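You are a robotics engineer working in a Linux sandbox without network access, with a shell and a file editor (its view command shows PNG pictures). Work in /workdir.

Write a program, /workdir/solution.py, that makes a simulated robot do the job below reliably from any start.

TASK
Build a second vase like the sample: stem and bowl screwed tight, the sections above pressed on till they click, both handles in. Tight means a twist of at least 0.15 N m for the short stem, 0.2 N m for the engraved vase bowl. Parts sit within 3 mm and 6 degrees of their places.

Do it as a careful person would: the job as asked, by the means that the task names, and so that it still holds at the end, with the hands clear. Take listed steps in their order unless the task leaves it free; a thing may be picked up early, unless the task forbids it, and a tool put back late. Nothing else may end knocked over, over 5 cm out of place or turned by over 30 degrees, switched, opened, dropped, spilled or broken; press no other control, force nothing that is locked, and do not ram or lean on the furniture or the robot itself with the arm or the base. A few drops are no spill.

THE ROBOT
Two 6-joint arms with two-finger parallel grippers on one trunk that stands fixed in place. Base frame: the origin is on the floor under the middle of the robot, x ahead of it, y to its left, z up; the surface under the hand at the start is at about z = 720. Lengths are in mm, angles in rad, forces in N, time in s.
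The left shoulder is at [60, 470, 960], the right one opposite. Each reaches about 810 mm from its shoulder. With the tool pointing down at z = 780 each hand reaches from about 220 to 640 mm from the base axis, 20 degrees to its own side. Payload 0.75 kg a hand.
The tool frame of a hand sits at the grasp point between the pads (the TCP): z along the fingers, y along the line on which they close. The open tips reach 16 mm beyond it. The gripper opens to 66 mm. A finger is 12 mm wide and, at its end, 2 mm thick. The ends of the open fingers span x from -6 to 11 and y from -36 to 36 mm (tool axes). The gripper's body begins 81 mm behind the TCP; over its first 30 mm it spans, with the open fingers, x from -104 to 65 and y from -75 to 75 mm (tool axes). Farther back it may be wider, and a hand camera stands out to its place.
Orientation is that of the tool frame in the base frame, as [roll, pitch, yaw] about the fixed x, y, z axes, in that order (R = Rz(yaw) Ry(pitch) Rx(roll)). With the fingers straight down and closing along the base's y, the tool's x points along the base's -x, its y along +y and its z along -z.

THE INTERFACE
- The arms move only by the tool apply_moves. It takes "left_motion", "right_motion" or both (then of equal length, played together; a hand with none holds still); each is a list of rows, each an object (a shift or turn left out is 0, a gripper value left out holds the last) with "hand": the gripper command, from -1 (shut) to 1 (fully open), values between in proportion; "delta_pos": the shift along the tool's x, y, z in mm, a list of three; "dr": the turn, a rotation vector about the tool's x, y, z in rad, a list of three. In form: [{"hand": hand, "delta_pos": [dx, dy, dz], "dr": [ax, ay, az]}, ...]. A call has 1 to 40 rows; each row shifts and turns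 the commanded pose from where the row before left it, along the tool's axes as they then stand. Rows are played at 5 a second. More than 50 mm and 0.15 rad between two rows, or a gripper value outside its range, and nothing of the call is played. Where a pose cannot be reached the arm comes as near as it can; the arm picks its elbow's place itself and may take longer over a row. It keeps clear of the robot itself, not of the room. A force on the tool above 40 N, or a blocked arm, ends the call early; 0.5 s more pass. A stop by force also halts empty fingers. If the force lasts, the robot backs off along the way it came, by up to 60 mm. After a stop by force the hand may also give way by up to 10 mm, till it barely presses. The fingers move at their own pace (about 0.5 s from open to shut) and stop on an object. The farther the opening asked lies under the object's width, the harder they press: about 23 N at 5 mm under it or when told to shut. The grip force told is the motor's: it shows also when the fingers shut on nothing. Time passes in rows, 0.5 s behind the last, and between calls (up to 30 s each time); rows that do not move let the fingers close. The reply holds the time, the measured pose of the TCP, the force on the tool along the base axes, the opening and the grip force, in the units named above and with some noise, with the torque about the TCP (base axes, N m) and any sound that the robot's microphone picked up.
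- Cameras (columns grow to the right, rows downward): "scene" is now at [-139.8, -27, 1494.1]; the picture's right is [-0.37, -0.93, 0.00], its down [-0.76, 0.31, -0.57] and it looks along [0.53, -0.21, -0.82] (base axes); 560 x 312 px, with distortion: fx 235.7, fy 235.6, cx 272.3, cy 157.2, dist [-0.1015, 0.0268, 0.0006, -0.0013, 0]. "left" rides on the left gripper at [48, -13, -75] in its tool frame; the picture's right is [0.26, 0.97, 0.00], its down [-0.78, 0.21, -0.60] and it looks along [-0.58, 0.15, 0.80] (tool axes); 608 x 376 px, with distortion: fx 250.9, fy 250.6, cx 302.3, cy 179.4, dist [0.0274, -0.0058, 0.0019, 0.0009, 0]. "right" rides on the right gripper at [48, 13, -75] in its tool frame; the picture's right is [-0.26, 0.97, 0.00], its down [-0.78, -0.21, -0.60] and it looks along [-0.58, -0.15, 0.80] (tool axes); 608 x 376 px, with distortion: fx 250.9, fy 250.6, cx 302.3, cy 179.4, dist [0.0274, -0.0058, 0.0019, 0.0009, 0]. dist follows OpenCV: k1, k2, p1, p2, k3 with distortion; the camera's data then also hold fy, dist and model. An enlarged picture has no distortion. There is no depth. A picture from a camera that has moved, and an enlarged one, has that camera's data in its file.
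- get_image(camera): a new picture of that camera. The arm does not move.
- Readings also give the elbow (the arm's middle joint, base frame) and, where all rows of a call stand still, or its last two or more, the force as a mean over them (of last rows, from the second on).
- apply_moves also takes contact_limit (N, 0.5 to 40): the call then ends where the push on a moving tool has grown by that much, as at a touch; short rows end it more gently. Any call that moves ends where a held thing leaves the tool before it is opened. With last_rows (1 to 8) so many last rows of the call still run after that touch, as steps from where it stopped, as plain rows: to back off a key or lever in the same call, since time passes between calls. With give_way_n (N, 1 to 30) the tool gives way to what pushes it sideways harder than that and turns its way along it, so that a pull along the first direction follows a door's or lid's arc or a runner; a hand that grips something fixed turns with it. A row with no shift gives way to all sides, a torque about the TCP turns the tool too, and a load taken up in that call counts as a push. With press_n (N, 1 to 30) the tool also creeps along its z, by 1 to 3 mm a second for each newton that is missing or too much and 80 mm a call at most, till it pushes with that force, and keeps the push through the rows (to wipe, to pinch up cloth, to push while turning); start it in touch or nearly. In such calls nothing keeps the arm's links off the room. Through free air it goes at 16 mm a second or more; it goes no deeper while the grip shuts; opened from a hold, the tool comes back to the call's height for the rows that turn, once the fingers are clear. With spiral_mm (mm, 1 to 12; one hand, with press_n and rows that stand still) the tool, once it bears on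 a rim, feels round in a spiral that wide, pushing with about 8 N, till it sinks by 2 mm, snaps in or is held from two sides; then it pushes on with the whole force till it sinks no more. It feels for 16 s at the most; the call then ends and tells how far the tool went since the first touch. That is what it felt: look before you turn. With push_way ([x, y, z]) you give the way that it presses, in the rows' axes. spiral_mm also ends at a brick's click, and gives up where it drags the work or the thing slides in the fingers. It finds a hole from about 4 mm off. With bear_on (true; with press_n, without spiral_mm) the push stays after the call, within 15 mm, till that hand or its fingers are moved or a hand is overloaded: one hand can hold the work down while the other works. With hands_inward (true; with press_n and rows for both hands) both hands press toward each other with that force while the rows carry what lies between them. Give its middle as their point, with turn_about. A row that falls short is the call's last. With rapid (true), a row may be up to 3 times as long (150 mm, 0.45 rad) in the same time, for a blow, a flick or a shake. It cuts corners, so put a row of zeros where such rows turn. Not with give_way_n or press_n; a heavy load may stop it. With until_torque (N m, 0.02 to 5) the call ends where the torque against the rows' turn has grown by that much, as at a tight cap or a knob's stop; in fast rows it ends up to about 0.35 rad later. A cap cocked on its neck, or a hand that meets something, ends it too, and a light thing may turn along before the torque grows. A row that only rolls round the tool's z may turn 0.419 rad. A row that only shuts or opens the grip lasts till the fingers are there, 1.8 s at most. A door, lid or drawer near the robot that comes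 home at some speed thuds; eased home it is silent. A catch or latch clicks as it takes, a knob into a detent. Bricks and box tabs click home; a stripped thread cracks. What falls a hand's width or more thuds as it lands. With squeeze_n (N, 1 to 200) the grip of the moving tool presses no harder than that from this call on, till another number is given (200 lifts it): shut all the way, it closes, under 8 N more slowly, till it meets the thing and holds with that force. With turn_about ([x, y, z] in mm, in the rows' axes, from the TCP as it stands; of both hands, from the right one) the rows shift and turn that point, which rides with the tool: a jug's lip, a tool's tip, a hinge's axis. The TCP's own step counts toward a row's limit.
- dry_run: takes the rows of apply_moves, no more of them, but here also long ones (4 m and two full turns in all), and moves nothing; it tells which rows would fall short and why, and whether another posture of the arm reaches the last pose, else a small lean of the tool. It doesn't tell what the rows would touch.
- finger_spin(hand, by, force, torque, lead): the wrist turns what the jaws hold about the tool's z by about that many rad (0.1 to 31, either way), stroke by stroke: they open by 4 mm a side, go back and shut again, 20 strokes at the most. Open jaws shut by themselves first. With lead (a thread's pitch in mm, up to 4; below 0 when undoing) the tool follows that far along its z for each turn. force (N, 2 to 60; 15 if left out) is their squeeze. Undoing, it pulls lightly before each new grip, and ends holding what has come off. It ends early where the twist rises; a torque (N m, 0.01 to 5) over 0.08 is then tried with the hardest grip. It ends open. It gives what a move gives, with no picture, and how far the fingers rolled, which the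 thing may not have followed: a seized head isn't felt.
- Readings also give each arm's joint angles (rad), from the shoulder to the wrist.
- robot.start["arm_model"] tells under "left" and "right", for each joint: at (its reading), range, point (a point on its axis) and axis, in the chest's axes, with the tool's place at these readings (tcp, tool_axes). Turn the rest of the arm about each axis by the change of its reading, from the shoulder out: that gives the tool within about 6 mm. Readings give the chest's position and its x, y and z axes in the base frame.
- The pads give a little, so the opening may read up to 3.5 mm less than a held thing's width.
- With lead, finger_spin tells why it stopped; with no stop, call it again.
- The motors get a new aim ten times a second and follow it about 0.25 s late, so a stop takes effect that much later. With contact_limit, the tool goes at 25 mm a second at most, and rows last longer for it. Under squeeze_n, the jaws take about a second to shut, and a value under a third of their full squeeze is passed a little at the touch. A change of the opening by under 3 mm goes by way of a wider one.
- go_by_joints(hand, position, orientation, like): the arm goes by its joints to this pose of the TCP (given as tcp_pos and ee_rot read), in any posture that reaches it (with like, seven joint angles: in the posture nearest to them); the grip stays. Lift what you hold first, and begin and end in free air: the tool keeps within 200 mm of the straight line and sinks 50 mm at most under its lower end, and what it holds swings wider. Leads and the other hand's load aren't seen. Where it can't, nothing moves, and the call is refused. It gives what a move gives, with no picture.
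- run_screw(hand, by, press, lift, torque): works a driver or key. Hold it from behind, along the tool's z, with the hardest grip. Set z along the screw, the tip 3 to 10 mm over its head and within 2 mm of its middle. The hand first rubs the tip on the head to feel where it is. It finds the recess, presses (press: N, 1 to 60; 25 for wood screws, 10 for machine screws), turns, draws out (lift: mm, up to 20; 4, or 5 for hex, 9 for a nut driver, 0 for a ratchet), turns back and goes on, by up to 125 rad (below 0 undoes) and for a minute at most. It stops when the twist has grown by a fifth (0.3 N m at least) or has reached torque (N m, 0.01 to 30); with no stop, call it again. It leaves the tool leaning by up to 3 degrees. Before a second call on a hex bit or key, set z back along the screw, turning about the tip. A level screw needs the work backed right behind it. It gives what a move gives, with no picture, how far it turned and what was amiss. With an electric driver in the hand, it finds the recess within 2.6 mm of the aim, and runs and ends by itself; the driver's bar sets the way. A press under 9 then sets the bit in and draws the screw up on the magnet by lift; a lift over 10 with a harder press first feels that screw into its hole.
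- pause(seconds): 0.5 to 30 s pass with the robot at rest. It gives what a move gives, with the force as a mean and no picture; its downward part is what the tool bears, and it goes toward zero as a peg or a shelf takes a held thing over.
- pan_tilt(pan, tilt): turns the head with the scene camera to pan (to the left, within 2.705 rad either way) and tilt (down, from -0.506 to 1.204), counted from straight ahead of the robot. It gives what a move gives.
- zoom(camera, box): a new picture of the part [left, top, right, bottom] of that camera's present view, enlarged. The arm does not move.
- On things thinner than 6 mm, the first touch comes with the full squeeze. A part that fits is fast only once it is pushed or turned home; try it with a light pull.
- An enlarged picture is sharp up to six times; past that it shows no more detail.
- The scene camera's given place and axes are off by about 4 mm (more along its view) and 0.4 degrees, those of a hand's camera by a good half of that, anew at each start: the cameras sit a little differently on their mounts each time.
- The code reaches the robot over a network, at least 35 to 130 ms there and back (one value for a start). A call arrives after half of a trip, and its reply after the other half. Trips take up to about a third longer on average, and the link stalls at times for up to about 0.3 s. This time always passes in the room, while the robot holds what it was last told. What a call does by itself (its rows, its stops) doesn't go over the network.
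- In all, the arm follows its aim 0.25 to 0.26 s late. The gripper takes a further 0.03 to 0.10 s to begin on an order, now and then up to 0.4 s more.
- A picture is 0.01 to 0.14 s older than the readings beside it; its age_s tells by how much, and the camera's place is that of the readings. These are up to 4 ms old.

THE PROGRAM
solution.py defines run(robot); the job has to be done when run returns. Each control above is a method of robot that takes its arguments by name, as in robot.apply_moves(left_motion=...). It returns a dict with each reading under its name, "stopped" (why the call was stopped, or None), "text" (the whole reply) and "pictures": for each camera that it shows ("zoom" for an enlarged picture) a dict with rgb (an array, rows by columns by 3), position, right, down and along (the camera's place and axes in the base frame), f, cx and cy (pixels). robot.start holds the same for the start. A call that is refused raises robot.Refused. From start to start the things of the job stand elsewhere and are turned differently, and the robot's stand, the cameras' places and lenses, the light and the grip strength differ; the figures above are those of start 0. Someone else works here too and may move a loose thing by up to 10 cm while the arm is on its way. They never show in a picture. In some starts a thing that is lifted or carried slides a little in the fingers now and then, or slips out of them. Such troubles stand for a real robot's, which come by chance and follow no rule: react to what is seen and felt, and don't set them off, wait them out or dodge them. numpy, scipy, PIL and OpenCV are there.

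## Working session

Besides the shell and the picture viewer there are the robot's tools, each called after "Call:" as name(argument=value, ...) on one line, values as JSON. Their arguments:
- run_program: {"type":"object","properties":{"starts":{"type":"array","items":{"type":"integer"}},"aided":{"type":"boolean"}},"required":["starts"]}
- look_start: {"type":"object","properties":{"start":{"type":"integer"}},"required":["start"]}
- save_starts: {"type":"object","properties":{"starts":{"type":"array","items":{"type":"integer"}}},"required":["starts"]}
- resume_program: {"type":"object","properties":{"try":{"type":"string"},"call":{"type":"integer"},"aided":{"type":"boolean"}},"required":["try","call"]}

Start 0 reads:
time_s: 0.0
left_tcp_pos: [324.3, 141.5, 1037.4]
left_ee_rot: [3.124, -0.014, 3.138]
left_wrist_force: [0.8, -0.5, -0.6]
left_ft_torque: [-0.02, 0.03, 0.0]
left_finger_gap: 66.0
left_grasp_force: 0.1
left_joint angles: [0.894, 0.229, 0.0, 1.347, 0.002, 1.588, 0.888]
left_elbow: [139.0, 372.1, 1239.7]
right_tcp_pos: [329.9, -124.4, 1027.5]
right_ee_rot: [-3.124, -0.014, -3.137]
right_wrist_force: [-1.0, -0.2, -0.4]
right_ft_torque: [-0.01, -0.05, -0.02]
right_finger_gap: 66.1
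right_grasp_force: 0.0
right_joint angles: [0.908, 0.291, 0.0, 1.29, 0.002, 1.583, 0.902]
right_elbow: [148.2, -357.8, 1231.4]
chest position: [0.1, -0.1, 960.0]
chest axes: [[1.0, -0.0002, 0.0], [0.0002, 1.0, 0.0], [0.0, 0.0, 1.0]]
head pan, tilt: [-0.382, 0.967]
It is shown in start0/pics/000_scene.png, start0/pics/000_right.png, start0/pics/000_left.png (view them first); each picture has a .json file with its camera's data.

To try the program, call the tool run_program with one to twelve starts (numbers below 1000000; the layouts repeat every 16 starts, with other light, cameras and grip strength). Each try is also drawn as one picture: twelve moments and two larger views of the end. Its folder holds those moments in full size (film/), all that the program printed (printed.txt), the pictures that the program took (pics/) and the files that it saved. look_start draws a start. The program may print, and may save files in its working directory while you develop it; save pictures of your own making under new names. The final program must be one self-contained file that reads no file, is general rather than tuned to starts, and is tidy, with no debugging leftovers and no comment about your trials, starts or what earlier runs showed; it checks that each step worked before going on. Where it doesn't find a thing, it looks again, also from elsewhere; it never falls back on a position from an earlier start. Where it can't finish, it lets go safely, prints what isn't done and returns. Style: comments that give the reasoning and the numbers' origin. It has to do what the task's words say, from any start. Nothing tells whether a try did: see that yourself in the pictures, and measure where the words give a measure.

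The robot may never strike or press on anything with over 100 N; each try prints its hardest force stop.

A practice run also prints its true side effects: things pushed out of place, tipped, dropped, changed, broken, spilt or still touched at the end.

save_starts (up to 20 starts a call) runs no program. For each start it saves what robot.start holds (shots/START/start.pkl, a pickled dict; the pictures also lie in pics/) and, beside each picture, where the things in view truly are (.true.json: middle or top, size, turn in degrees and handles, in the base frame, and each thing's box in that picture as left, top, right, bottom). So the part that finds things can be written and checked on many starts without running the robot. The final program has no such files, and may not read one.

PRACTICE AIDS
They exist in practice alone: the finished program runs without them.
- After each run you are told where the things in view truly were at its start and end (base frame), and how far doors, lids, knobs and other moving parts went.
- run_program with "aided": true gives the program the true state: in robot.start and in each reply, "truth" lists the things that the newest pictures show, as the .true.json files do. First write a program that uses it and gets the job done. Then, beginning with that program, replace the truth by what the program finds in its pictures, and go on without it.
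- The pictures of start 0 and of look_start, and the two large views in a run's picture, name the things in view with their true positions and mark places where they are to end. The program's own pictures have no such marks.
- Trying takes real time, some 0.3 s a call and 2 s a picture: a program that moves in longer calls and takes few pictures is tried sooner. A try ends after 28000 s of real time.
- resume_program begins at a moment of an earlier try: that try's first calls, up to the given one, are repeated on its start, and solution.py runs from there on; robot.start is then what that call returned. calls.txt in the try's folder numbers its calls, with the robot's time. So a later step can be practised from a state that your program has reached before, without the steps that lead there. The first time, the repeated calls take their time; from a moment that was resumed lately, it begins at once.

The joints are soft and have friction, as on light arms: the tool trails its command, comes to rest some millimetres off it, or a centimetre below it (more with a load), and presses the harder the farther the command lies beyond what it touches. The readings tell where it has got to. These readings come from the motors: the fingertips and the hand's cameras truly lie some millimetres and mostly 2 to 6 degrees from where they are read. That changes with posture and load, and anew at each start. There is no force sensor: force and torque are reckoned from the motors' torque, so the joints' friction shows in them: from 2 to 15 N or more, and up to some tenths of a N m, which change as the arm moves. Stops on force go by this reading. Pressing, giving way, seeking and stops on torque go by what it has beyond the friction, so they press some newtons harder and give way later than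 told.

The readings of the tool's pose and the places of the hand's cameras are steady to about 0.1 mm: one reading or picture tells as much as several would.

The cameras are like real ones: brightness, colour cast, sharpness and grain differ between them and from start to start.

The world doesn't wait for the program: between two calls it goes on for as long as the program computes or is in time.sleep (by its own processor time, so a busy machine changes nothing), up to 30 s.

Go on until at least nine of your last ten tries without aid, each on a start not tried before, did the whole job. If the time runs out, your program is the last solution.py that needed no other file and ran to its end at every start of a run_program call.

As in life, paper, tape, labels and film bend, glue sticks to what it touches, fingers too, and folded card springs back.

```bash
cd /workdir; ls -laR . | head -50; cat start0/pics/*.json; nproc; free -g; python3 -c "import cv2, numpy, scipy; print(cv2.__version__, numpy.__version__, scipy.__version__)"; python3 --version
```

```text
.:
total 16
drwxr-xr-x  4 agent agent 4096 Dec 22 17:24 .
drwxr-xr-x 22 root  root  4096 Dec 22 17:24 ..
drwxr-xr-x  2 agent agent 4096 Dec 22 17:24 pics
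drwxr-xr-x  3 agent agent 4096 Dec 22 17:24 start0

./pics:
total 8
drwxr-xr-x 2 agent agent 4096 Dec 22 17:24 .
drwxr-xr-x 4 agent agent 4096 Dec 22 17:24 ..

./start0:
total 12
drwxr-xr-x 3 agent agent 4096 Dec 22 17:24 .
drwxr-xr-x 4 agent agent 4096 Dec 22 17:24 ..
drwxr-xr-x 2 agent agent 4096 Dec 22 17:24 pics

./start0/pics:
total 848
drwxr-xr-x 2 agent agent   4096 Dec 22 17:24 .
drwxr-xr-x 3 agent agent   4096 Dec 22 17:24 ..
-rw-r--r-- 1 agent agent    272 Jan  1  1970 000_left.json
-rw-r--r-- 1 agent agent 287930 Jan  1  1970 000_left.png
-rw-r--r-- 1 agent agent    273 Jan  1  1970 000_right.json
-rw-r--r-- 1 agent agent 305303 Jan  1  1970 000_right.png
-rw-r--r-- 1 agent agent    277 Jan  1  1970 000_scene.json
-rw-r--r-- 1 agent agent 246269 Jan  1  1970 000_scene.png
{"position": [277.3, 128.9, 1113.4], "right": [-0.2526, 0.9674, 0.0194], "down": [0.7848, 0.1931, 0.5888], "along": [0.5659, 0.164, -0.808], "f": 250.9, "cx": 302.3, "cy": 179.4, "fy": 250.6, "dist": [0.0274, -0.0058, 0.0019, 0.0009, 0], "model": "radial", "age_s": 0.021}{"position": [282.7, -109.9, 1102.6], "right": [0.2502, 0.968, -0.0214], "down": [0.7854, -0.19, 0.589], "along": [0.5661, -0.1642, -0.8079], "f": 250.9, "cx": 302.3, "cy": 179.4, "fy": 250.6, "dist": [0.0274, -0.0058, 0.0019, 0.0009, 0], "model": "radial", "age_s": 0.025}{"position": [-139.8, -27.0, 1494.1], "right": [-0.3738, -0.9275, 0.0], "down": [-0.7635, 0.3077, -0.5677], "along": [0.5266, -0.2122, -0.8232], "f": 235.7, "cx": 272.3, "cy": 157.2, "fy": 235.6, "dist": [-0.1015, 0.0268, 0.0006, -0.0013, 0], "model": "radial", "age_s": 0.021}2
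               total        used        free      shared  buff/cache   available
Mem:               3           0           3           0           0           3
Swap:              0           0           0
4.12.0 2.3.5 1.16.1
Python 3.13.15
```

View /workdir/start0/pics/000_scene.png

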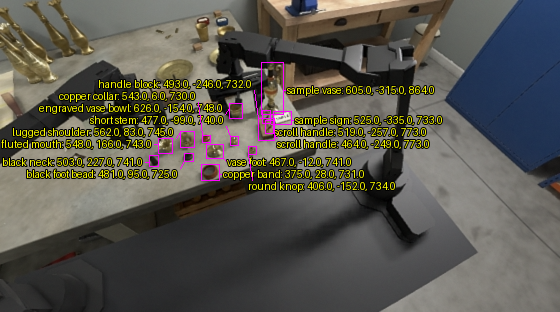

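View /workdir/start0/pics/000_right.png

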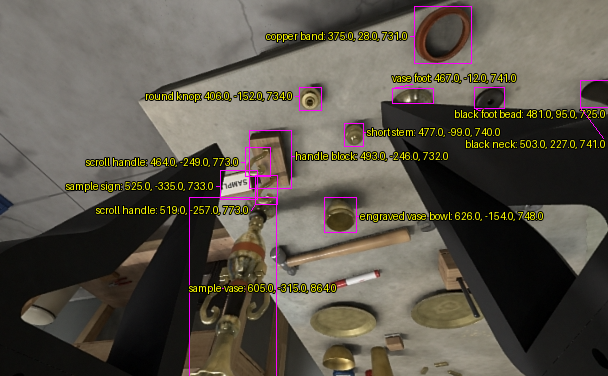

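View /workdir/start0/pics/000_left.png

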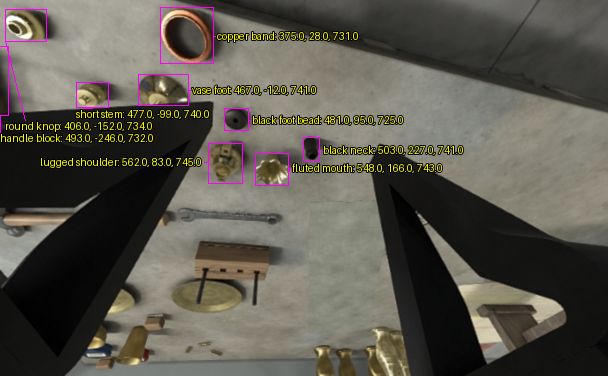

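Call:
save_starts(starts=[0,1,2,3,4,5,6,7,8,9,10,11,12,13,14,15])

```text
shots/0: start.pkl, pics/000_scene.true.json, pics/000_right.true.json, pics/000_left.true.json
shots/1: start.pkl, pics/000_scene.true.json, pics/000_right.true.json, pics/000_left.true.json
shots/2: start.pkl, pics/000_scene.true.json, pics/000_right.true.json, pics/000_left.true.json
shots/3: start.pkl, pics/000_scene.true.json, pics/000_right.true.json, pics/000_left.true.json
shots/4: start.pkl, pics/000_scene.true.json, pics/000_right.true.json, pics/000_left.true.json
shots/5: start.pkl, pics/000_scene.true.json, pics/000_right.true.json, pics/000_left.true.json
shots/6: start.pkl, pics/000_scene.true.json, pics/000_right.true.json, pics/000_left.true.json
shots/7: start.pkl, pics/000_scene.true.json, pics/000_right.true.json, pics/000_left.true.json
shots/8: start.pkl, pics/000_scene.true.json, pics/000_right.true.json, pics/000_left.true.json
shots/9: start.pkl, pics/000_scene.true.json, pics/000_right.true.json, pics/000_left.true.json
shots/10: start.pkl, pics/000_scene.true.json, pics/000_right.true.json, pics/000_left.true.json
shots/11: start.pkl, pics/000_scene.true.json, pics/000_right.true.json, pics/000_left.true.json
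shots/12: start.pkl, pics/000_scene.true.json, pics/000_right.true.json, pics/000_left.true.json
shots/13: start.pkl, pics/000_scene.true.json, pics/000_right.true.json, pics/000_left.true.json
shots/14: start.pkl, pics/000_scene.true.json, pics/000_right.true.json, pics/000_left.true.json
shots/15: start.pkl, pics/000_scene.true.json, pics/000_right.true.json, pics/000_left.true.json
```

Call:
look_start(start=1)

```text
time_s: 0.0
left_tcp_pos: [337.8, 105.7, 1009.3]
left_ee_rot: [3.122, -0.014, 3.138]
left_wrist_force: [-0.5, 0.0, -0.2]
left_ft_torque: [0.0, -0.05, 0.0]
left_finger_gap: 66.1
left_grasp_force: 0.0
left_joint angles: [0.92, 0.367, 0.0, 1.237, 0.0, 1.564, 0.915]
left_elbow: [160.9, 342.6, 1218.8]
right_tcp_pos: [363.9, -204.5, 1041.5]
right_ee_rot: [-3.128, -0.016, -3.138]
right_wrist_force: [-0.1, -0.1, 0.6]
right_ft_torque: [0.03, -0.01, 0.01]
right_finger_gap: 66.0
right_grasp_force: 0.1
right_joint angles: [0.717, 0.164, 0.0, 1.422, 0.0, 1.576, 0.714]
right_elbow: [139.2, -399.2, 1247.1]
chest position: [0.0, -0.0, 959.8]
chest axes: [[1.0, -0.0002, 0.0], [0.0002, 1.0, 0.0], [0.0, 0.0, 1.0]]
head pan, tilt: [-0.171, 0.99]
pictures: runs/002_start1/pics/000_scene.png, runs/002_start1/pics/000_right.png, runs/002_start1/pics/000_left.png
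```

```bash
cd /workdir; cat shots/0/pics/000_scene.true.json; echo; python3 -c "
import pickle
s=pickle.load(open('shots/0/start.pkl','rb'))
for k,v in s.items():
    if k=='pictures':
        for c,p in v.items(): print(c,{a:(b.shape if hasattr(b,'shape') else b) for a,b in p.items()})
    else: print(k,repr(v))
"
```

```text
{"time_s": 0.0, "things": [{"name": "vase foot", "centre": [467.0, -12.0, 741.0], "size": [66.0, 66.0, 43.0], "yaw": -84.0, "tilt": 0, "foot_top_z": [720.0, 763.0], "box": [206, 144, 223, 158]}, {"name": "black foot bead", "centre": [481.0, 95.0, 725.0], "size": [37.0, 37.0, 10.0], "yaw": 109.0, "tilt": 0, "foot_top_z": [720.0, 730.0], "box": [184, 153, 193, 161]}, {"name": "scroll handle", "centre": [519.0, -257.0, 773.0], "size": [36.0, 10.0, 82.0], "yaw": -98.0, "tilt": 1, "foot_top_z": [732.0, 814.0], "box": [262, 110, 270, 123]}, {"name": "scroll handle", "centre": [464.0, -249.0, 773.0], "size": [36.0, 10.0, 82.0], "yaw": -98.0, "tilt": 1, "foot_top_z": [732.0, 814.0], "box": [265, 120, 273, 133]}, {"name": "short stem", "centre": [477.0, -99.0, 740.0], "size": [28.0, 28.0, 40.0], "yaw": 179.0, "tilt": 0, "foot_top_z": [720.0, 760.0], "box": [230, 136, 238, 145]}, {"name": "engraved vase bowl", "centre": [626.0, -154.0, 748.0], "size": [58.0, 58.0, 56.0], "yaw": -176.0, "tilt": 0, "foot_top_z": [720.0, 776.0], "box": [229, 103, 242, 118]}, {"name": "copper band", "centre": [375.0, 28.0, 731.0], "size": [60.0, 60.0, 22.0], "yaw": 85.0, "tilt": 0, "foot_top_z": [720.0, 742.0], "box": [201, 164, 219, 180]}, {"name": "lugged shoulder", "centre": [562.0, 83.0, 745.0], "size": [76.0, 58.0, 50.0], "yaw": 176.0, "tilt": 0, "foot_top_z": [720.0, 770.0], "box": [180, 131, 194, 147]}, {"name": "copper collar", "centre": [543.0, 6.0, 730.0], "size": [32.0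, 32.0, 21.0], "yaw": 76.0, "tilt": 0, "foot_top_z": [720.0, 741.0], "box": [202, 135, 210, 142]}, {"name": "black neck", "centre": [503.0, 227.0, 741.0], "size": [26.0, 26.0, 43.0], "yaw": 90.0, "tilt": 0, "foot_top_z": [720.0, 763.0], "box": [149, 155, 158, 166]}, {"name": "round knop", "centre": [406.0, -152.0, 734.0], "size": [31.0, 31.0, 29.0], "yaw": 1.0, "tilt": 0, "foot_top_z": [720.0, 749.0], "box": [248, 146, 256, 154]}, {"name": "fluted mouth", "centre": [548.0, 166.0, 743.0], "size": [55.0, 55.0, 45.0], "yaw": -94.0, "tilt": 0, "foot_top_z": [720.0, 765.0], "box": [158, 138, 172, 153]}, {"name": "handle block", "centre": [493.0, -246.0, 732.0], "size": [100.0, 50.0, 24.0], "yaw": -8.0, "tilt": 0, "foot_top_z": [720.0, 744.0], "box": [258, 118, 274, 140]}, {"name": "sample vase", "centre": [605.0, -315.0, 864.0], "size": [111.0, 66.0, 288.0], "yaw": -90.0, "tilt": 0, "foot_top_z": [720.0, 1008.0], "box": [261, 62, 283, 114]}, {"name": "sample sign", "centre": [525.0, -335.0, 733.0], "size": [74.0, 36.0, 27.0], "yaw": -90.0, "tilt": 0, "foot_top_z": [720.0, 747.0], "box": [273, 111, 291, 124]}]}
stopped None
text 'time_s: 0.0\nleft_tcp_pos: [324.3, 141.5, 1037.4]\nleft_ee_rot: [3.124, -0.014, 3.138]\nleft_wrist_force: [0.8, -0.5, -0.6]\nleft_ft_torque: [-0.02, 0.03, 0.0]\nleft_finger_gap: 66.0\nleft_grasp_force: 0.1\nleft_joint angles: [0.894, 0.229, 0.0, 1.347, 0.002, 1.588, 0.888]\nleft_elbow: [139.0, 372.1, 1239.7]\nright_tcp_pos: [329.9, -124.4, 1027.5]\nright_ee_rot: [-3.124, -0.014, -3.137]\nright_wrist_force: [-1.0, -0.2, -0.4]\nright_ft_torque: [-0.01, -0.05, -0.02]\nright_finger_gap: 66.1\nright_grasp_force: 0.0\nright_joint angles: [0.908, 0.291, 0.0, 1.29, 0.002, 1.583, 0.902]\nright_elbow: [148.2, -357.8, 1231.4]\nchest position: [0.1, -0.1, 960.0]\nchest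 axes: [[1.0, -0.0002, 0.0], [0.0002, 1.0, 0.0], [0.0, 0.0, 1.0]]\nhead pan, tilt: [-0.382, 0.967]'
time_s 0.0
left_tcp_pos [324.3, 141.5, 1037.4]
left_ee_rot [3.124, -0.014, 3.138]
left_wrist_force [0.8, -0.5, -0.6]
left_ft_torque [-0.02, 0.03, 0.0]
left_finger_gap 66.0
left_grasp_force 0.1
left_joint angles [0.894, 0.229, 0.0, 1.347, 0.002, 1.588, 0.888]
left_elbow [139.0, 372.1, 1239.7]
right_tcp_pos [329.9, -124.4, 1027.5]
right_ee_rot [-3.124, -0.014, -3.137]
right_wrist_force [-1.0, -0.2, -0.4]
right_ft_torque [-0.01, -0.05, -0.02]
right_finger_gap 66.1
right_grasp_force 0.0
right_joint angles [0.908, 0.291, 0.0, 1.29, 0.002, 1.583, 0.902]
right_elbow [148.2, -357.8, 1231.4]
chest position [0.1, -0.1, 960.0]
chest axes [[1.0, -0.0002, 0.0], [0.0002, 1.0, 0.0], [0.0, 0.0, 1.0]]
head pan, tilt [-0.382, 0.967]
scene {'position': (3,), 'right': (3,), 'down': (3,), 'along': (3,), 'f': 235.7, 'cx': 272.3, 'cy': 157.2, 'fy': 235.6, 'dist': (5,), 'model': 'radial', 'age_s': 0.021, 'rgb': (312, 560, 3)}
right {'position': (3,), 'right': (3,), 'down': (3,), 'along': (3,), 'f': 250.9, 'cx': 302.3, 'cy': 179.4, 'fy': 250.6, 'dist': (5,), 'model': 'radial', 'age_s': 0.025, 'rgb': (376, 608, 3)}
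left {'position': (3,), 'right': (3,), 'down': (3,), 'along': (3,), 'f': 250.9, 'cx': 302.3, 'cy': 179.4, 'fy': 250.6, 'dist': (5,), 'model': 'radial', 'age_s': 0.021, 'rgb': (376, 608, 3)}
arm_model {'left': {'at': [0.89343, 0.22864, 0.0, 1.34774, 0.00105, 1.58808, 0.8889], 'range': [[-3.05433, 3.05433], [-1.81514, 1.22173], [0.0, 0.0], [0.03491, 3.10669], [-3.05433, 3.05433], [-1.8326, 2.19911], [-3.05433, 3.05433]], 'point': [[60.0, 470.0, -48.1], [60.0, 470.0, 0.0], [60.0, 470.0, 0.0], [139.0, 371.8, 278.7], [264.3, 216.0, 277.6], [327.0, 138.0, 277.0], [325.4, 139.9, 172.3]], 'axis': [[0.0, 0.0, -1.0], [0.7792, 0.6268, 0.0], [0.0, 0.0, 0.0], [0.7792, 0.6268, 0.0], [-0.6268, 0.7792, 0.0057], [0.7792, 0.6268, -0.0011], [0.0153, -0.0172, 0.9997]], 'slides': [False, False, False, False, False, False, False], 'tcp': [324.0, 141.5, 77.3], 'tool_axes': [[-0.9999, 0.0037, 0.0145], [0.0039, 0.9998, 0.0172], [-0.0145, 0.0172, -0.9997]]}, 'right': {'at': [0.90757, 0.29112, 0.0, 1.28997, 0.00105, 1.58354, 0.90164], 'range': [[-3.05433, 3.05433], [-1.81514, 1.22173], [0.0, 0.0], [0.03491, 3.10669], [-3.05433, 3.05433], [-1.8326, 2.19911], [-3.05433, 3.05433]], 'point': [[60.0, -470.0, -48.0], [60.0, -470.0, 0.0], [60.0, -470.0, 0.0], [148.1, -357.2, 270.3], [271.2, -199.6, 268.2], [332.8, -120.8, 267.2], [331.2, -122.6, 162.5]], 'axis': [[0.0, 0.0, 1.0], [-0.7881, 0.6156, 0.0], [0.0, 0.0, 0.0], [-0.7881, 0.6156, 0.0], [0.6156, 0.788, -0.0102], [-0.7881, 0.6156, 0.0011], [-0.0151, -0.0175, -0.9997]], 'slides': [False, False, False, False, False, False, False], 'tcp': [329.9, -124.3, 67.5], 'tool_axes': [[-0.9999, -0.0052, 0.0143], [-0.0054, 0.9998, -0.0174], [-0.0143, -0.0175, -0.9997]]}}
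```

View /workdir/runs/002_start1/pics/000_scene.png

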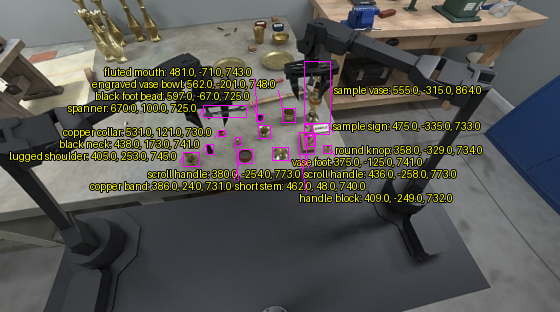

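```bash
cd /workdir; python3 -c "
import json,pickle
for s in range(16):
    th={}
    for c in ['scene','left','right']:
        for t in json.load(open(f'shots/{s}/pics/000_{c}.true.json'))['things']:
            th[(t['name'],tuple(t.get('centre',[])))]=t
    st=pickle.load(open(f'shots/{s}/start.pkl','rb'))
    print('---',s,st['left_tcp_pos'],st['right_tcp_pos'],st['head pan, tilt'],st['pictures']['scene']['position'])
    for k,t in sorted(th.items()):
        print('  ',t['name'],[int(v) for v in t['centre']],[int(v) for v in t['size']],int(t['yaw']),t['tilt'], {a:b for a,b in t.items() if a not in ('name','centre','size','yaw','tilt','box','foot_top_z')} or '')
"
```

```text
--- 0 [324.3, 141.5, 1037.4] [329.9, -124.4, 1027.5] [-0.382, 0.967] [-139.8  -27.  1494.1]
   black foot bead [481, 95, 725] [37, 37, 10] 109 0 
   black neck [503, 227, 741] [26, 26, 43] 90 0 
   copper band [375, 28, 731] [60, 60, 22] 85 0 
   copper collar [543, 6, 730] [32, 32, 21] 76 0 
   engraved vase bowl [626, -154, 748] [58, 58, 56] -176 0 
   fluted mouth [548, 166, 743] [55, 55, 45] -94 0 
   handle block [493, -246, 732] [100, 50, 24] -8 0 
   lugged shoulder [562, 83, 745] [76, 58, 50] 176 0 
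   round knop [406, -152, 734] [31, 31, 29] 1 0 
   sample sign [525, -335, 733] [74, 36, 27] -90 0 
   sample vase [605, -315, 864] [111, 66, 288] -90 0 
   scroll handle [464, -249, 773] [36, 10, 82] -98 1 
   scroll handle [519, -257, 773] [36, 10, 82] -98 1 
   short stem [477, -99, 740] [28, 28, 40] 179 0 
   vase foot [467, -12, 741] [66, 66, 43] -84 0 
--- 1 [337.8, 105.7, 1009.3] [363.9, -204.5, 1041.5] [-0.171, 0.99] [-137.1  -12.  1492.4]
   black foot bead [597, -67, 725] [37, 37, 10] -107 0 
   black neck [438, 173, 741] [26, 26, 43] -13 0 
   copper band [386, 24, 731] [60, 60, 22] -52 0 
   copper collar [531, 121, 730] [32, 32, 21] 89 0 
   engraved vase bowl [562, -201, 748] [58, 58, 56] 84 0 
   fluted mouth [481, -71, 743] [55, 55, 45] 156 0 
   handle block [409, -249, 732] [100, 50, 24] -4 0 
   lugged shoulder [405, 253, 745] [76, 58, 50] 40 0 
   round knop [358, -329, 734] [31, 31, 29] -109 0 
   sample sign [475, -335, 733] [74, 36, 27] -90 0 
   sample vase [555, -315, 864] [111, 66, 288] -90 0 
   scroll handle [380, -254, 773] [36, 10, 82] -94 1 
   scroll handle [436, -258, 773] [36, 10, 82] -94 1 
   short stem [462, 48, 740] [28, 28, 40] -71 0 
   spanner [670, 100, 725] [215, 39, 11] -85 1 {'handles': [[669.0, 99.0, 725.0]]}
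   vase foot [375, -125, 741] [66, 66, 43] 25 0 
--- 2 [314.5, 161.3, 1039.2] [335.6, -107.3, 999.9] [-0.115, 0.848] [-128.4   -9.  1503.1]
   black foot bead [336, -266, 725] [37, 37, 10] 67 0 
   black neck [563, 345, 741] [26, 26, 43] -119 0 
   copper band [323, 73, 731] [60, 60, 22] -84 0 
   copper collar [436, -21, 730] [32, 32, 21] -113 0 
   engraved vase bowl [532, -89, 748] [58, 58, 56] -120 0 
   fluted mouth [321, 197, 743] [55, 55, 45] -86 0 
   handle block [418, -113, 732] [100, 50, 24] -27 0 
   lugged shoulder [374, 284, 745] [76, 58, 50] 25 0 
   round knop [463, 212, 734] [31, 31, 29] -129 0 
   sample sign [475, -235, 733] [74, 36, 27] -90 0 
   sample vase [555, -215, 864] [111, 66, 288] -90 0 
   scroll handle [389, -107, 773] [36, 10, 82] -117 1 
   scroll handle [439, -132, 773] [36, 10, 82] -117 1 
   short stem [407, 40, 740] [28, 28, 40] -83 0 
   vase foot [522, 40, 741] [66, 66, 43] -105 0 
--- 3 [366.8, 200.3, 985.8] [283.5, -50.0, 1038.6] [0.396, 0.99] [-141.5   27.4 1492.5]
   black foot bead [309, 87, 725] [37, 37, 10] -171 0 
   black neck [512, 57, 741] [26, 26, 43] -65 0 
   copper band [424, 104, 731] [60, 60, 22] -172 0 
   copper collar [516, 311, 730] [32, 32, 21] 99 0 
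   engraved vase bowl [326, -204, 748] [58, 58, 56] -176 0 
   fluted mouth [357, 367, 743] [55, 55, 45] -163 0 
   handle block [334, -59, 732] [100, 50, 24] -23 0 
   lugged shoulder [387, 238, 745] [76, 58, 50] 10 0 
   round knop [437, 35, 734] [31, 31, 29] -18 0 
   sample sign [425, -185, 733] [74, 36, 27] -90 0 
   sample vase [505, -165, 864] [111, 66, 288] -90 0 
   scroll handle [306, -54, 773] [36, 10, 82] -113 1 
   scroll handle [357, -76, 773] [36, 10, 82] -113 1 
   short stem [265, 186, 740] [28, 28, 40] -132 0 
   spanner [620, 250, 725] [215, 39, 11] -85 1 {'handles': [[619.0, 249.0, 725.0]]}
   vase foot [514, 129, 741] [66, 66, 43] -98 0 
--- 4 [335.1, 111.1, 1049.1] [332.4, -118.6, 1027.7] [0.14, 0.759] [-124.4   11.7 1510.4]
   black foot bead [369, -150, 725] [37, 37, 10] 7 0 
   black neck [342, 173, 741] [26, 26, 43] 10 0 
   copper band [460, 148, 731] [60, 60, 22] -164 0 
   copper collar [583, 153, 730] [32, 32, 21] -131 0 
   engraved vase bowl [523, -163, 748] [58, 58, 56] -157 0 
   fluted mouth [423, 284, 743] [55, 55, 45] 82 0 
   handle block [384, -263, 732] [100, 50, 24] 22 0 
   lugged shoulder [564, 64, 745] [76, 58, 50] 175 0 
   round knop [444, -105, 734] [31, 31, 29] 89 0 
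   sample sign [475, -335, 733] [74, 36, 27] -90 0 
   sample vase [555, -315, 864] [111, 66, 288] -90 0 
   scroll handle [360, -280, 773] [36, 10, 82] -68 1 
   scroll handle [412, -259, 773] [36, 10, 82] -68 1 
   short stem [472, 12, 740] [28, 28, 40] 69 0 
   vase foot [542, -60, 741] [66, 66, 43] -98 0 
--- 5 [456.7, 331.0, 1017.8] [351.5, 3.5, 972.7] [0.543, 0.948] [-144.    38.1 1495.4]
   black foot bead [394, -99, 725] [37, 37, 10] 18 0 
   black neck [405, 361, 741] [26, 26, 43] -127 0 
   copper band [269, 177, 731] [60, 60, 22] 57 0 
   copper collar [509, 230, 730] [32, 32, 21] -83 0 
   engraved vase bowl [514, 313, 748] [58, 58, 56] 9 0 
   fluted mouth [300, 405, 743] [55, 55, 45] -80 0 
   handle block [410, -18, 732] [100, 50, 24] 16 0 
   lugged shoulder [417, 272, 745] [76, 58, 50] -104 0 
   round knop [290, 284, 734] [31, 31, 29] -80 0 
   sample sign [425, -185, 733] [74, 36, 27] -90 0 
   sample vase [505, -165, 864] [111, 66, 288] -90 0 
   scroll handle [385, -33, 773] [36, 10, 82] -74 1 
   scroll handle [439, -17, 773] [36, 10, 82] -74 1 
   short stem [373, 114, 740] [28, 28, 40] 153 0 
   spanner [620, 250, 725] [215, 39, 11] -85 1 {'handles': [[619.0, 249.0, 725.0]]}
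   vase foot [481, 83, 741] [66, 66, 43] 111 0 
--- 6 [347.2, 62.1, 956.4] [353.6, -221.6, 969.0] [0.232, 0.935] [-134.7   17.1 1496.4]
   black foot bead [399, -195, 725] [37, 37, 10] -94 0 
   black neck [389, 39, 741] [26, 26, 43] -113 0 
   copper band [312, -127, 731] [60, 60, 22] 6 0 
   copper collar [319, -50, 730] [32, 32, 21] 99 0 
   engraved vase bowl [420, -127, 748] [58, 58, 56] 86 0 
   fluted mouth [276, 149, 743] [55, 55, 45] 166 0 
   handle block [293, -221, 732] [100, 50, 24] 14 0 
   lugged shoulder [381, 164, 745] [76, 58, 50] 25 0 
   round knop [224, -67, 734] [31, 31, 29] -141 0 
   sample sign [375, -335, 733] [74, 36, 27] -90 0 
   sample vase [455, -315, 864] [111, 66, 288] -90 0 
   scroll handle [267, -235, 773] [36, 10, 82] -76 1 
   scroll handle [322, -221, 773] [36, 10, 82] -76 1 
   short stem [283, 6, 740] [28, 28, 40] -4 0 
   spanner [570, 100, 725] [215, 39, 11] -85 1 {'handles': [[569.0, 99.0, 725.0]]}
   vase foot [422, -29, 741] [66, 66, 43] -85 0 
--- 7 [386.9, 417.5, 982.7] [349.3, -37.7, 1012.1] [0.185, 0.93] [-133.7   13.7 1496.8]
   black foot bead [490, 86, 725] [37, 37, 10] 131 0 
   black neck [425, 195, 741] [26, 26, 43] -110 0 
   copper band [279, 235, 731] [60, 60, 22] 143 0 
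   copper collar [330, 356, 730] [32, 32, 21] 100 0 
   engraved vase bowl [465, -10, 748] [58, 58, 56] -42 0 
   fluted mouth [414, 284, 743] [55, 55, 45] 3 0 
   handle block [319, -56, 732] [100, 50, 24] -11 0 
   lugged shoulder [382, 458, 745] [76, 58, 50] 88 0 
   round knop [286, 106, 734] [31, 31, 29] -37 0 
   sample sign [375, -185, 733] [74, 36, 27] -90 0 
   sample vase [455, -165, 864] [111, 66, 288] -90 0 
   scroll handle [290, -58, 773] [36, 10, 82] -101 1 
   scroll handle [345, -68, 773] [36, 10, 82] -101 1 
   short stem [263, 46, 740] [28, 28, 40] -37 0 
   spanner [570, 250, 725] [215, 39, 11] -85 1 {'handles': [[569.0, 249.0, 725.0]]}
   vase foot [397, 107, 741] [66, 66, 43] 58 0 
--- 8 [448.5, 378.4, 968.2] [286.7, -22.3, 1007.9] [0.363, 0.829] [-132.2   28.4 1504.6]
   black foot bead [445, -11, 725] [37, 37, 10] 63 0 
   black neck [558, 313, 741] [26, 26, 43] -14 0 
   copper band [377, 254, 731] [60, 60, 22] -149 0 
   copper collar [507, 253, 730] [32, 32, 21] 3 0 
   engraved vase bowl [580, 238, 748] [58, 58, 56] 124 0 
   fluted mouth [447, 442, 743] [55, 55, 45] -94 0 
   handle block [372, -91, 732] [100, 50, 24] 1 0 
   lugged shoulder [464, 341, 745] [76, 58, 50] 2 0 
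   round knop [412, 135, 734] [31, 31, 29] -158 0 
   sample sign [475, -185, 733] [74, 36, 27] -90 0 
   sample vase [555, -165, 864] [111, 66, 288] -90 0 
   scroll handle [344, -99, 773] [36, 10, 82] -89 1 
   scroll handle [400, -97, 773] [36, 10, 82] -89 1 
   short stem [318, 49, 740] [28, 28, 40] 122 0 
   spanner [670, 250, 725] [215, 39, 11] -85 1 {'handles': [[669.0, 249.0, 725.0]]}
   vase foot [487, 88, 741] [66, 66, 43] 175 0 
--- 9 [353.1, 224.1, 1028.7] [277.4, -78.6, 1053.6] [-0.187, 0.824] [-128.1  -14.9 1505. ]
   black foot bead [347, 34, 725] [37, 37, 10] -19 0 
   black neck [508, 368, 741] [26, 26, 43] 54 0 
   copper band [562, 97, 731] [60, 60, 22] -146 0 
   copper collar [395, 110, 730] [32, 32, 21] 171 0 
   engraved vase bowl [581, -91, 748] [58, 58, 56] -170 0 
   fluted mouth [401, 331, 743] [55, 55, 45] 122 0 
   handle block [377, -140, 732] [100, 50, 24] 14 0 
   lugged shoulder [462, 230, 745] [76, 58, 50] 137 0 
   round knop [405, 52, 734] [31, 31, 29] 80 0 
   sample sign [475, -235, 733] [74, 36, 27] -90 0 
   sample vase [555, -215, 864] [111, 66, 288] -90 0 
   scroll handle [351, -153, 773] [36, 10, 82] -76 1 
   scroll handle [406, -139, 773] [36, 10, 82] -76 1 
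   short stem [338, 100, 740] [28, 28, 40] 7 0 
   spanner [670, 200, 725] [215, 39, 11] -85 1 {'handles': [[669.0, 199.0, 725.0]]}
   vase foot [492, -8, 741] [66, 66, 43] -171 0 
--- 10 [332.3, 325.5, 1001.7] [285.7, -35.4, 1042.5] [0.293, 0.831] [-130.5   23.2 1504.5]
   black foot bead [239, 37, 725] [37, 37, 10] 172 0 
   black neck [253, 186, 741] [26, 26, 43] -65 0 
   copper band [282, 256, 731] [60, 60, 22] 8 0 
   copper collar [328, 141, 730] [32, 32, 21] 117 0 
   engraved vase bowl [407, -30, 748] [58, 58, 56] -25 0 
   fluted mouth [365, 432, 743] [55, 55, 45] -55 0 
   handle block [264, -94, 732] [100, 50, 24] 8 0 
   lugged shoulder [462, 316, 745] [76, 58, 50] 24 0 
   round knop [305, 52, 734] [31, 31, 29] -128 0 
   sample sign [375, -185, 733] [74, 36, 27] -90 0 
   sample vase [455, -165, 864] [111, 66, 288] -90 0 
   scroll handle [237, -105, 773] [36, 10, 82] -82 1 
   scroll handle [292, -97, 773] [36, 10, 82] -82 1 
   short stem [401, 187, 740] [28, 28, 40] 153 0 
   spanner [570, 250, 725] [215, 39, 11] -85 1 {'handles': [[569.0, 249.0, 725.0]]}
   vase foot [437, 90, 741] [66, 66, 43] 53 0 
--- 11 [392.0, 241.9, 989.0] [283.0, -54.6, 1044.5] [0.075, 0.883] [-130.     5.8 1500.3]
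   black foot bead [419, -56, 725] [37, 37, 10] 16 0 
   black neck [425, 292, 741] [26, 26, 43] -142 0 
   copper band [321, 170, 731] [60, 60, 22] -178 0 
   copper collar [488, 253, 730] [32, 32, 21] 162 0 
   dot punch [764, 230, 789] [10, 10, 115] -90 4 
   engraved vase bowl [337, -75, 748] [58, 58, 56] -80 0 
   fluted mouth [436, 182, 743] [55, 55, 45] 166 0 
   handle block [447, -158, 732] [100, 50, 24] -11 0 
   lugged shoulder [342, 297, 745] [76, 58, 50] 166 0 
   round knop [485, -60, 734] [31, 31, 29] 23 0 
   sample vase [505, -265, 864] [111, 66, 288] -90 0 
   scroll handle [419, -160, 773] [36, 10, 82] -101 1 
   scroll handle [473, -171, 773] [36, 10, 82] -101 1 
   short stem [364, 46, 740] [28, 28, 40] 151 0 
   spanner [620, 150, 725] [215, 39, 11] -85 1 {'handles': [[619.0, 149.0, 725.0]]}
   vase foot [489, 54, 741] [66, 66, 43] 155 0 
--- 12 [355.5, 455.2, 955.7] [285.1, 18.4, 928.5] [0.59, 0.894] [-143.3   42.6 1499.6]
   black foot bead [288, 150, 725] [37, 37, 10] 17 0 
   black neck [325, 466, 741] [26, 26, 43] -164 0 
   copper band [306, 284, 731] [60, 60, 22] -141 0 
   copper collar [536, 301, 730] [32, 32, 21] -131 0 
   engraved vase bowl [510, 185, 748] [58, 58, 56] 2 0 
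   fluted mouth [309, 371, 743] [55, 55, 45] -94 0 
   handle block [333, -88, 732] [100, 50, 24] -17 0 
   lugged shoulder [460, 442, 745] [76, 58, 50] -176 0 
   round knop [436, 354, 734] [31, 31, 29] 30 0 
   sample sign [425, -135, 733] [74, 36, 27] -90 0 
   sample vase [505, -115, 864] [111, 66, 288] -90 0 
   scroll handle [304, -86, 773] [36, 10, 82] -107 1 
   scroll handle [358, -103, 773] [36, 10, 82] -107 1 
   short stem [445, 243, 740] [28, 28, 40] 109 0 
   spanner [620, 300, 725] [215, 39, 11] -85 1 {'handles': [[619.0, 299.0, 725.0]]}
   vase foot [374, 132, 741] [66, 66, 43] 11 0 
--- 13 [425.1, 204.4, 952.9] [366.4, -199.5, 1036.0] [0.401, 1.002] [-142.4   27.5 1491.6]
   black foot bead [429, 76, 725] [37, 37, 10] 122 0 
   black neck [387, 222, 741] [26, 26, 43] -61 0 
   copper band [332, 89, 731] [60, 60, 22] -20 0 
   copper collar [493, 65, 730] [32, 32, 21] 6 0 
   dot punch [714, 180, 789] [10, 10, 115] -90 4 
   engraved vase bowl [331, -150, 748] [58, 58, 56] -150 0 
   fluted mouth [270, -33, 743] [55, 55, 45] 34 0 
   handle block [278, -262, 732] [100, 50, 24] 10 0 
   lugged shoulder [281, 264, 745] [76, 58, 50] -110 0 
   round knop [297, 169, 734] [31, 31, 29] -2 0 
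   sample vase [455, -315, 864] [111, 66, 288] -90 0 
   scroll handle [251, -274, 773] [36, 10, 82] -80 1 
   scroll handle [306, -264, 773] [36, 10, 82] -80 1 
   short stem [456, -20, 740] [28, 28, 40] -84 0 
   spanner [570, 100, 725] [215, 39, 11] -85 1 {'handles': [[569.0, 99.0, 725.0]]}
   vase foot [367, -48, 741] [66, 66, 43] -113 0 
--- 14 [349.4, 395.0, 1027.5] [286.5, -3.3, 929.2] [0.525, 1.075] [-150.5   32.7 1486.6]
   black foot bead [228, 208, 725] [37, 37, 10] -105 0 
   black neck [353, -6, 741] [26, 26, 43] -164 0 
   copper band [314, 214, 731] [60, 60, 22] -174 0 
   copper collar [480, 131, 730] [32, 32, 21] -8 0 
   engraved vase bowl [429, 20, 748] [58, 58, 56] 156 0 
   fluted mouth [398, 192, 743] [55, 55, 45] -93 0 
   handle block [336, -131, 732] [100, 50, 24] 7 0 
   lugged shoulder [259, -7, 745] [76, 58, 50] 17 0 
   round knop [448, -168, 734] [31, 31, 29] 113 0 
   sample sign [375, -285, 733] [74, 36, 27] -90 0 
   sample vase [455, -265, 864] [111, 66, 288] -90 0 
   scroll handle [309, -142, 773] [36, 10, 82] -83 1 
   scroll handle [364, -135, 773] [36, 10, 82] -83 1 
   short stem [405, 102, 740] [28, 28, 40] -105 0 
   spanner [570, 150, 725] [215, 39, 11] -85 1 {'handles': [[569.0, 149.0, 725.0]]}
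   vase foot [224, 352, 741] [66, 66, 43] -133 0 
--- 15 [401.2, 253.4, 975.2] [337.8, -100.5, 1005.8] [-0.08, 0.923] [-132.3   -5.9 1497.2]
   black foot bead [305, -79, 725] [37, 37, 10] 14 0 
   black neck [306, 29, 741] [26, 26, 43] 121 0 
   copper band [334, 146, 731] [60, 60, 22] 70 0 
   copper collar [232, 199, 730] [32, 32, 21] 57 0 
   engraved vase bowl [425, -24, 748] [58, 58, 56] 81 0 
   fluted mouth [312, 349, 743] [55, 55, 45] 60 0 
   handle block [277, -169, 732] [100, 50, 24] 3 0 
   lugged shoulder [462, 232, 745] [76, 58, 50] -55 0 
   round knop [308, 266, 734] [31, 31, 29] 133 0 
   sample sign [375, -235, 733] [74, 36, 27] -90 0 
   sample vase [455, -215, 864] [111, 66, 288] -90 0 
   scroll handle [249, -178, 773] [36, 10, 82] -87 1 
   scroll handle [305, -174, 773] [36, 10, 82] -87 1 
   short stem [401, 382, 740] [28, 28, 40] -123 0 
   spanner [570, 200, 725] [215, 39, 11] -85 1 {'handles': [[569.0, 199.0, 725.0]]}
   vase foot [443, 120, 741] [66, 66, 43] 18 0 
```

```bash
mkdir -p /workdir/dev; cd /workdir; cat > dev/base.py <<'EOF'
import math, time
import numpy as np
import cv2
from scipy.spatial.transform import Rotation as Rot

def project(pic, P):
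    P = np.atleast_2d(np.asarray(P, float)) - np.asarray(pic['position'])
    x = P @ np.asarray(pic['right']); y = P @ np.asarray(pic['down']); z = P @ np.asarray(pic['along'])
    x, y = x / z, y / z
    d = pic.get('dist')
    if d is not None:
        k1, k2, p1, p2, k3 = d
        r2 = x * x + y * y
        g = 1 + k1 * r2 + k2 * r2 ** 2 + k3 * r2 ** 3
        x, y = x * g + 2 * p1 * x * y + p2 * (r2 + 2 * x * x), y * g + p1 * (r2 + 2 * y * y) + 2 * p2 * x * y
    return np.stack([pic['cx'] + pic['f'] * x, pic['cy'] + pic.get('fy', pic['f']) * y], -1)

def pose(r, hand):
    return np.array(r[hand + '_tcp_pos'], float), Rot.from_euler('xyz', r[hand + '_ee_rot']).as_matrix()

def rows_between(p0, R0, p1, R1, step=40., turn=0.14, hand=None):
    rv = Rot.from_matrix(R0.T @ R1).as_rotvec()
    n = max(1, int(math.ceil(max(np.linalg.norm(p1 - p0) / step, np.linalg.norm(rv) / turn))))
    rows = []
    R = R0
    for i in range(n):
        row = {'delta_pos': list(map(float, R.T @ (p1 - p0) / n)), 'dr': list(map(float, rv / n))}
        if hand is not None: row['hand'] = hand
        rows.append(row)
        R = R @ Rot.from_rotvec(rv / n).as_matrix()
    return rows
EOF
cat dev/base.py > solution.py; cat >> solution.py <<'EOF'

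def run(robot):
    s = robot.start
    print(s.keys())
    truth = s['truth']
    print(truth)
    r = robot.get_image(camera='scene')
    print(r['text']); print(r.keys())
    # arms aside
    for hand, sy in (('left', 1), ('right', -1)):
        p, R = pose(s, hand)
        rows = rows_between(p, R, np.array([300., sy * 480, 1080]), R)
        r = robot.apply_moves(**{hand + '_motion': rows})
        print(r['text'], list(r['pictures']))
    r = robot.pan_tilt(pan=-0.05, tilt=0.85)
    print(r['text'], list(r['pictures']))
    r = robot.get_image(camera='scene')
    pic = r['pictures']['scene']
    things = r['truth']
    if isinstance(things, dict): things = things['things']
    for t in things:
        c = project(pic, t['centre'])[0]
        h = 26 if 'sample vase' not in t['name'] else 40
        try:
            z = robot.zoom(camera='scene', box=[int(c[0] - h), int(c[1] - h), int(c[0] + h), int(c[1] + h)])
            zp = z['pictures']['zoom']
            print(t['name'], z['text'], {a: (b.shape if a == 'rgb' else b) for a, b in zp.items()})
        except robot.Refused as e:
            print('refused', e)
EOF
```

```text
(no output)
```

Call:
run_program(starts=[0], aided=true)

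```text
start 0: the program ran to its end; ended at 7 s after 19 calls; force stops 0; side effects: none; picture: runs/003_start0/film.png
truly, at the start (base frame, mm): vase foot middle [467.0, -12.0, 741.0], turned -84.0 degrees; black foot bead middle [481.0, 95.0, 725.0], turned 109.0 degrees; scroll handle middle [519.0, -257.0, 773.0], turned -98.0 degrees; scroll handle middle [464.0, -249.0, 773.0], turned -98.0 degrees; short stem middle [477.0, -99.0, 740.0], turned 179.0 degrees; engraved vase bowl middle [626.0, -154.0, 748.0], turned -176.0 degrees; copper band middle [375.0, 28.0, 731.0], turned 85.0 degrees; lugged shoulder middle [562.0, 83.0, 745.0], turned 176.0 degrees; copper collar middle [543.0, 6.0, 730.0], turned 76.0 degrees; black neck middle [503.0, 227.0, 741.0], turned 90.0 degrees; round knop middle [406.0, -152.0, 734.0], turned 1.0 degrees; fluted mouth middle [548.0, 166.0, 743.0], turned -94.0 degrees; handle block middle [493.0, -246.0, 732.0], turned -8.0 degrees; sample vase middle [605.0, -315.0, 864.0], turned -90.0 degrees; sample sign middle [525.0, -335.0, 733.0], turned -90.0 degrees
truly, at the end (base frame, mm): vase foot middle [467.0, -12.0, 741.0], turned -84.0 degrees; black foot bead middle [481.0, 95.0, 725.0], turned 109.0 degrees; scroll handle middle [519.0, -257.0, 773.0], turned -98.0 degrees; scroll handle middle [464.0, -249.0, 773.0], turned -98.0 degrees; short stem middle [477.0, -99.0, 740.0], turned 179.0 degrees; engraved vase bowl middle [626.0, -154.0, 748.0], turned -176.0 degrees; copper band middle [375.0, 28.0, 731.0], turned 85.0 degrees; lugged shoulder middle [562.0, 83.0, 745.0], turned 176.0 degrees; copper collar middle [543.0, 6.0, 730.0], turned 76.0 degrees; black neck middle [503.0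, 227.0, 741.0], turned 90.0 degrees; round knop middle [406.0, -152.0, 734.0], turned 1.0 degrees; fluted mouth middle [548.0, 166.0, 743.0], turned -94.0 degrees; sample vase middle [605.0, -315.0, 864.0], turned -90.0 degrees; sample sign middle [525.0, -335.0, 733.0], turned -90.0 degrees
s; it has an f, cx and cy of its own {'position': array([-128.1,   -4.2, 1503. ]), 'right': array([-0.0522, -0.9986,  0.    ]), 'down': array([-0.7503,  0.0392, -0.6599]), 'along': array([ 0.659 , -0.0345, -0.7514]), 'f': 1398.0, 'cx': 371.5, 'cy': -46.2, 'age_s': 0.016, 'rgb': (312, 560, 3)}
lugged shoulder 5.96 times; it has an f, cx and cy of its own {'position': array([-128.1,   -4.2, 1503. ]), 'right': array([-0.0522, -0.9986,  0.    ]), 'down': array([-0.7503,  0.0392, -0.6599]), 'along': array([ 0.659 , -0.0345, -0.7514]), 'f': 1405.4, 'cx': 455.8, 'cy': 181.2, 'age_s': 0.022, 'rgb': (312, 560, 3)}
copper collar 5.97 times; it has an f, cx and cy of its own {'position': array([-128.1,   -4.2, 1503. ]), 'right': array([-0.0522, -0.9986,  0.    ]), 'down': array([-0.7503,  0.0392, -0.6599]), 'along': array([ 0.659 , -0.0345, -0.7514]), 'f': 1407.9, 'cx': 347.8, 'cy': 150.9, 'age_s': 0.039, 'rgb': (312, 560, 3)}
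black neck 5.90 times; it has an f, cx and cy of its own {'position': array([-128.1,   -4.2, 1503. ]), 'right': array([-0.0522, -0.9986,  0.    ]), 'down': array([-0.7503,  0.0392, -0.6599]), 'along': array([ 0.659 , -0.0345, -0.7514]), 'f': 1390.8, 'cx': 657.7, 'cy': 103.1, 'age_s': 0.023, 'rgb': (312, 560, 3)}
round knop 5.93 times; it has an f, cx and cy of its own {'position': array([-128.1,   -4.2, 1503. ]), 'right': array([-0.0522, -0.9986,  0.    ]), 'down': array([-0.7503,  0.0392, -0.6599]), 'along': array([ 0.659 , -0.0345, -0.7514]), 'f': 1398.0, 'cx': 102.0, 'cy': 7.0, 'age_s': 0.016, 'rgb': (312, 560, 3)}
fluted mouth 5.93 times; it has an f, cx and cy of its own {'position': array([-128.1,   -4.2, 1503. ]), 'right': array([-0.0522, -0.9986,  0.    ]), 'down': array([-0.7503,  0.0392, -0.6599]), 'along': array([ 0.659 , -0.0345, -0.7514]), 'f': 1398.0, 'cx': 568.9, 'cy': 156.9, 'age_s': 0.033, 'rgb': (312, 560, 3)}
sample vase 3.78 times; it has an f, cx and cy of its own {'position': array([-128.1,   -4.2, 1503. ]), 'right': array([-0.0522, -0.9986,  0.    ]), 'down': array([-0.7503,  0.0392, -0.6599]), 'along': array([ 0.659 , -0.0345, -0.7514]), 'f': 890.7, 'cx': 28.9, 'cy': 289.6, 'age_s': 0.04, 'rgb': (312, 560, 3)}
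sample sign 5.88 times; it has an f, cx and cy of its own {'position': array([-128.1,   -4.2, 1503. ]), 'right': array([-0.0522, -0.9986,  0.    ]), 'down': array([-0.7503,  0.0392, -0.6599]), 'along': array([ 0.659 , -0.0345, -0.7514]), 'f': 1385.9, 'cx': -124.0, 'cy': 151.2, 'age_s': 0.023, 'rgb': (312, 560, 3)}
```

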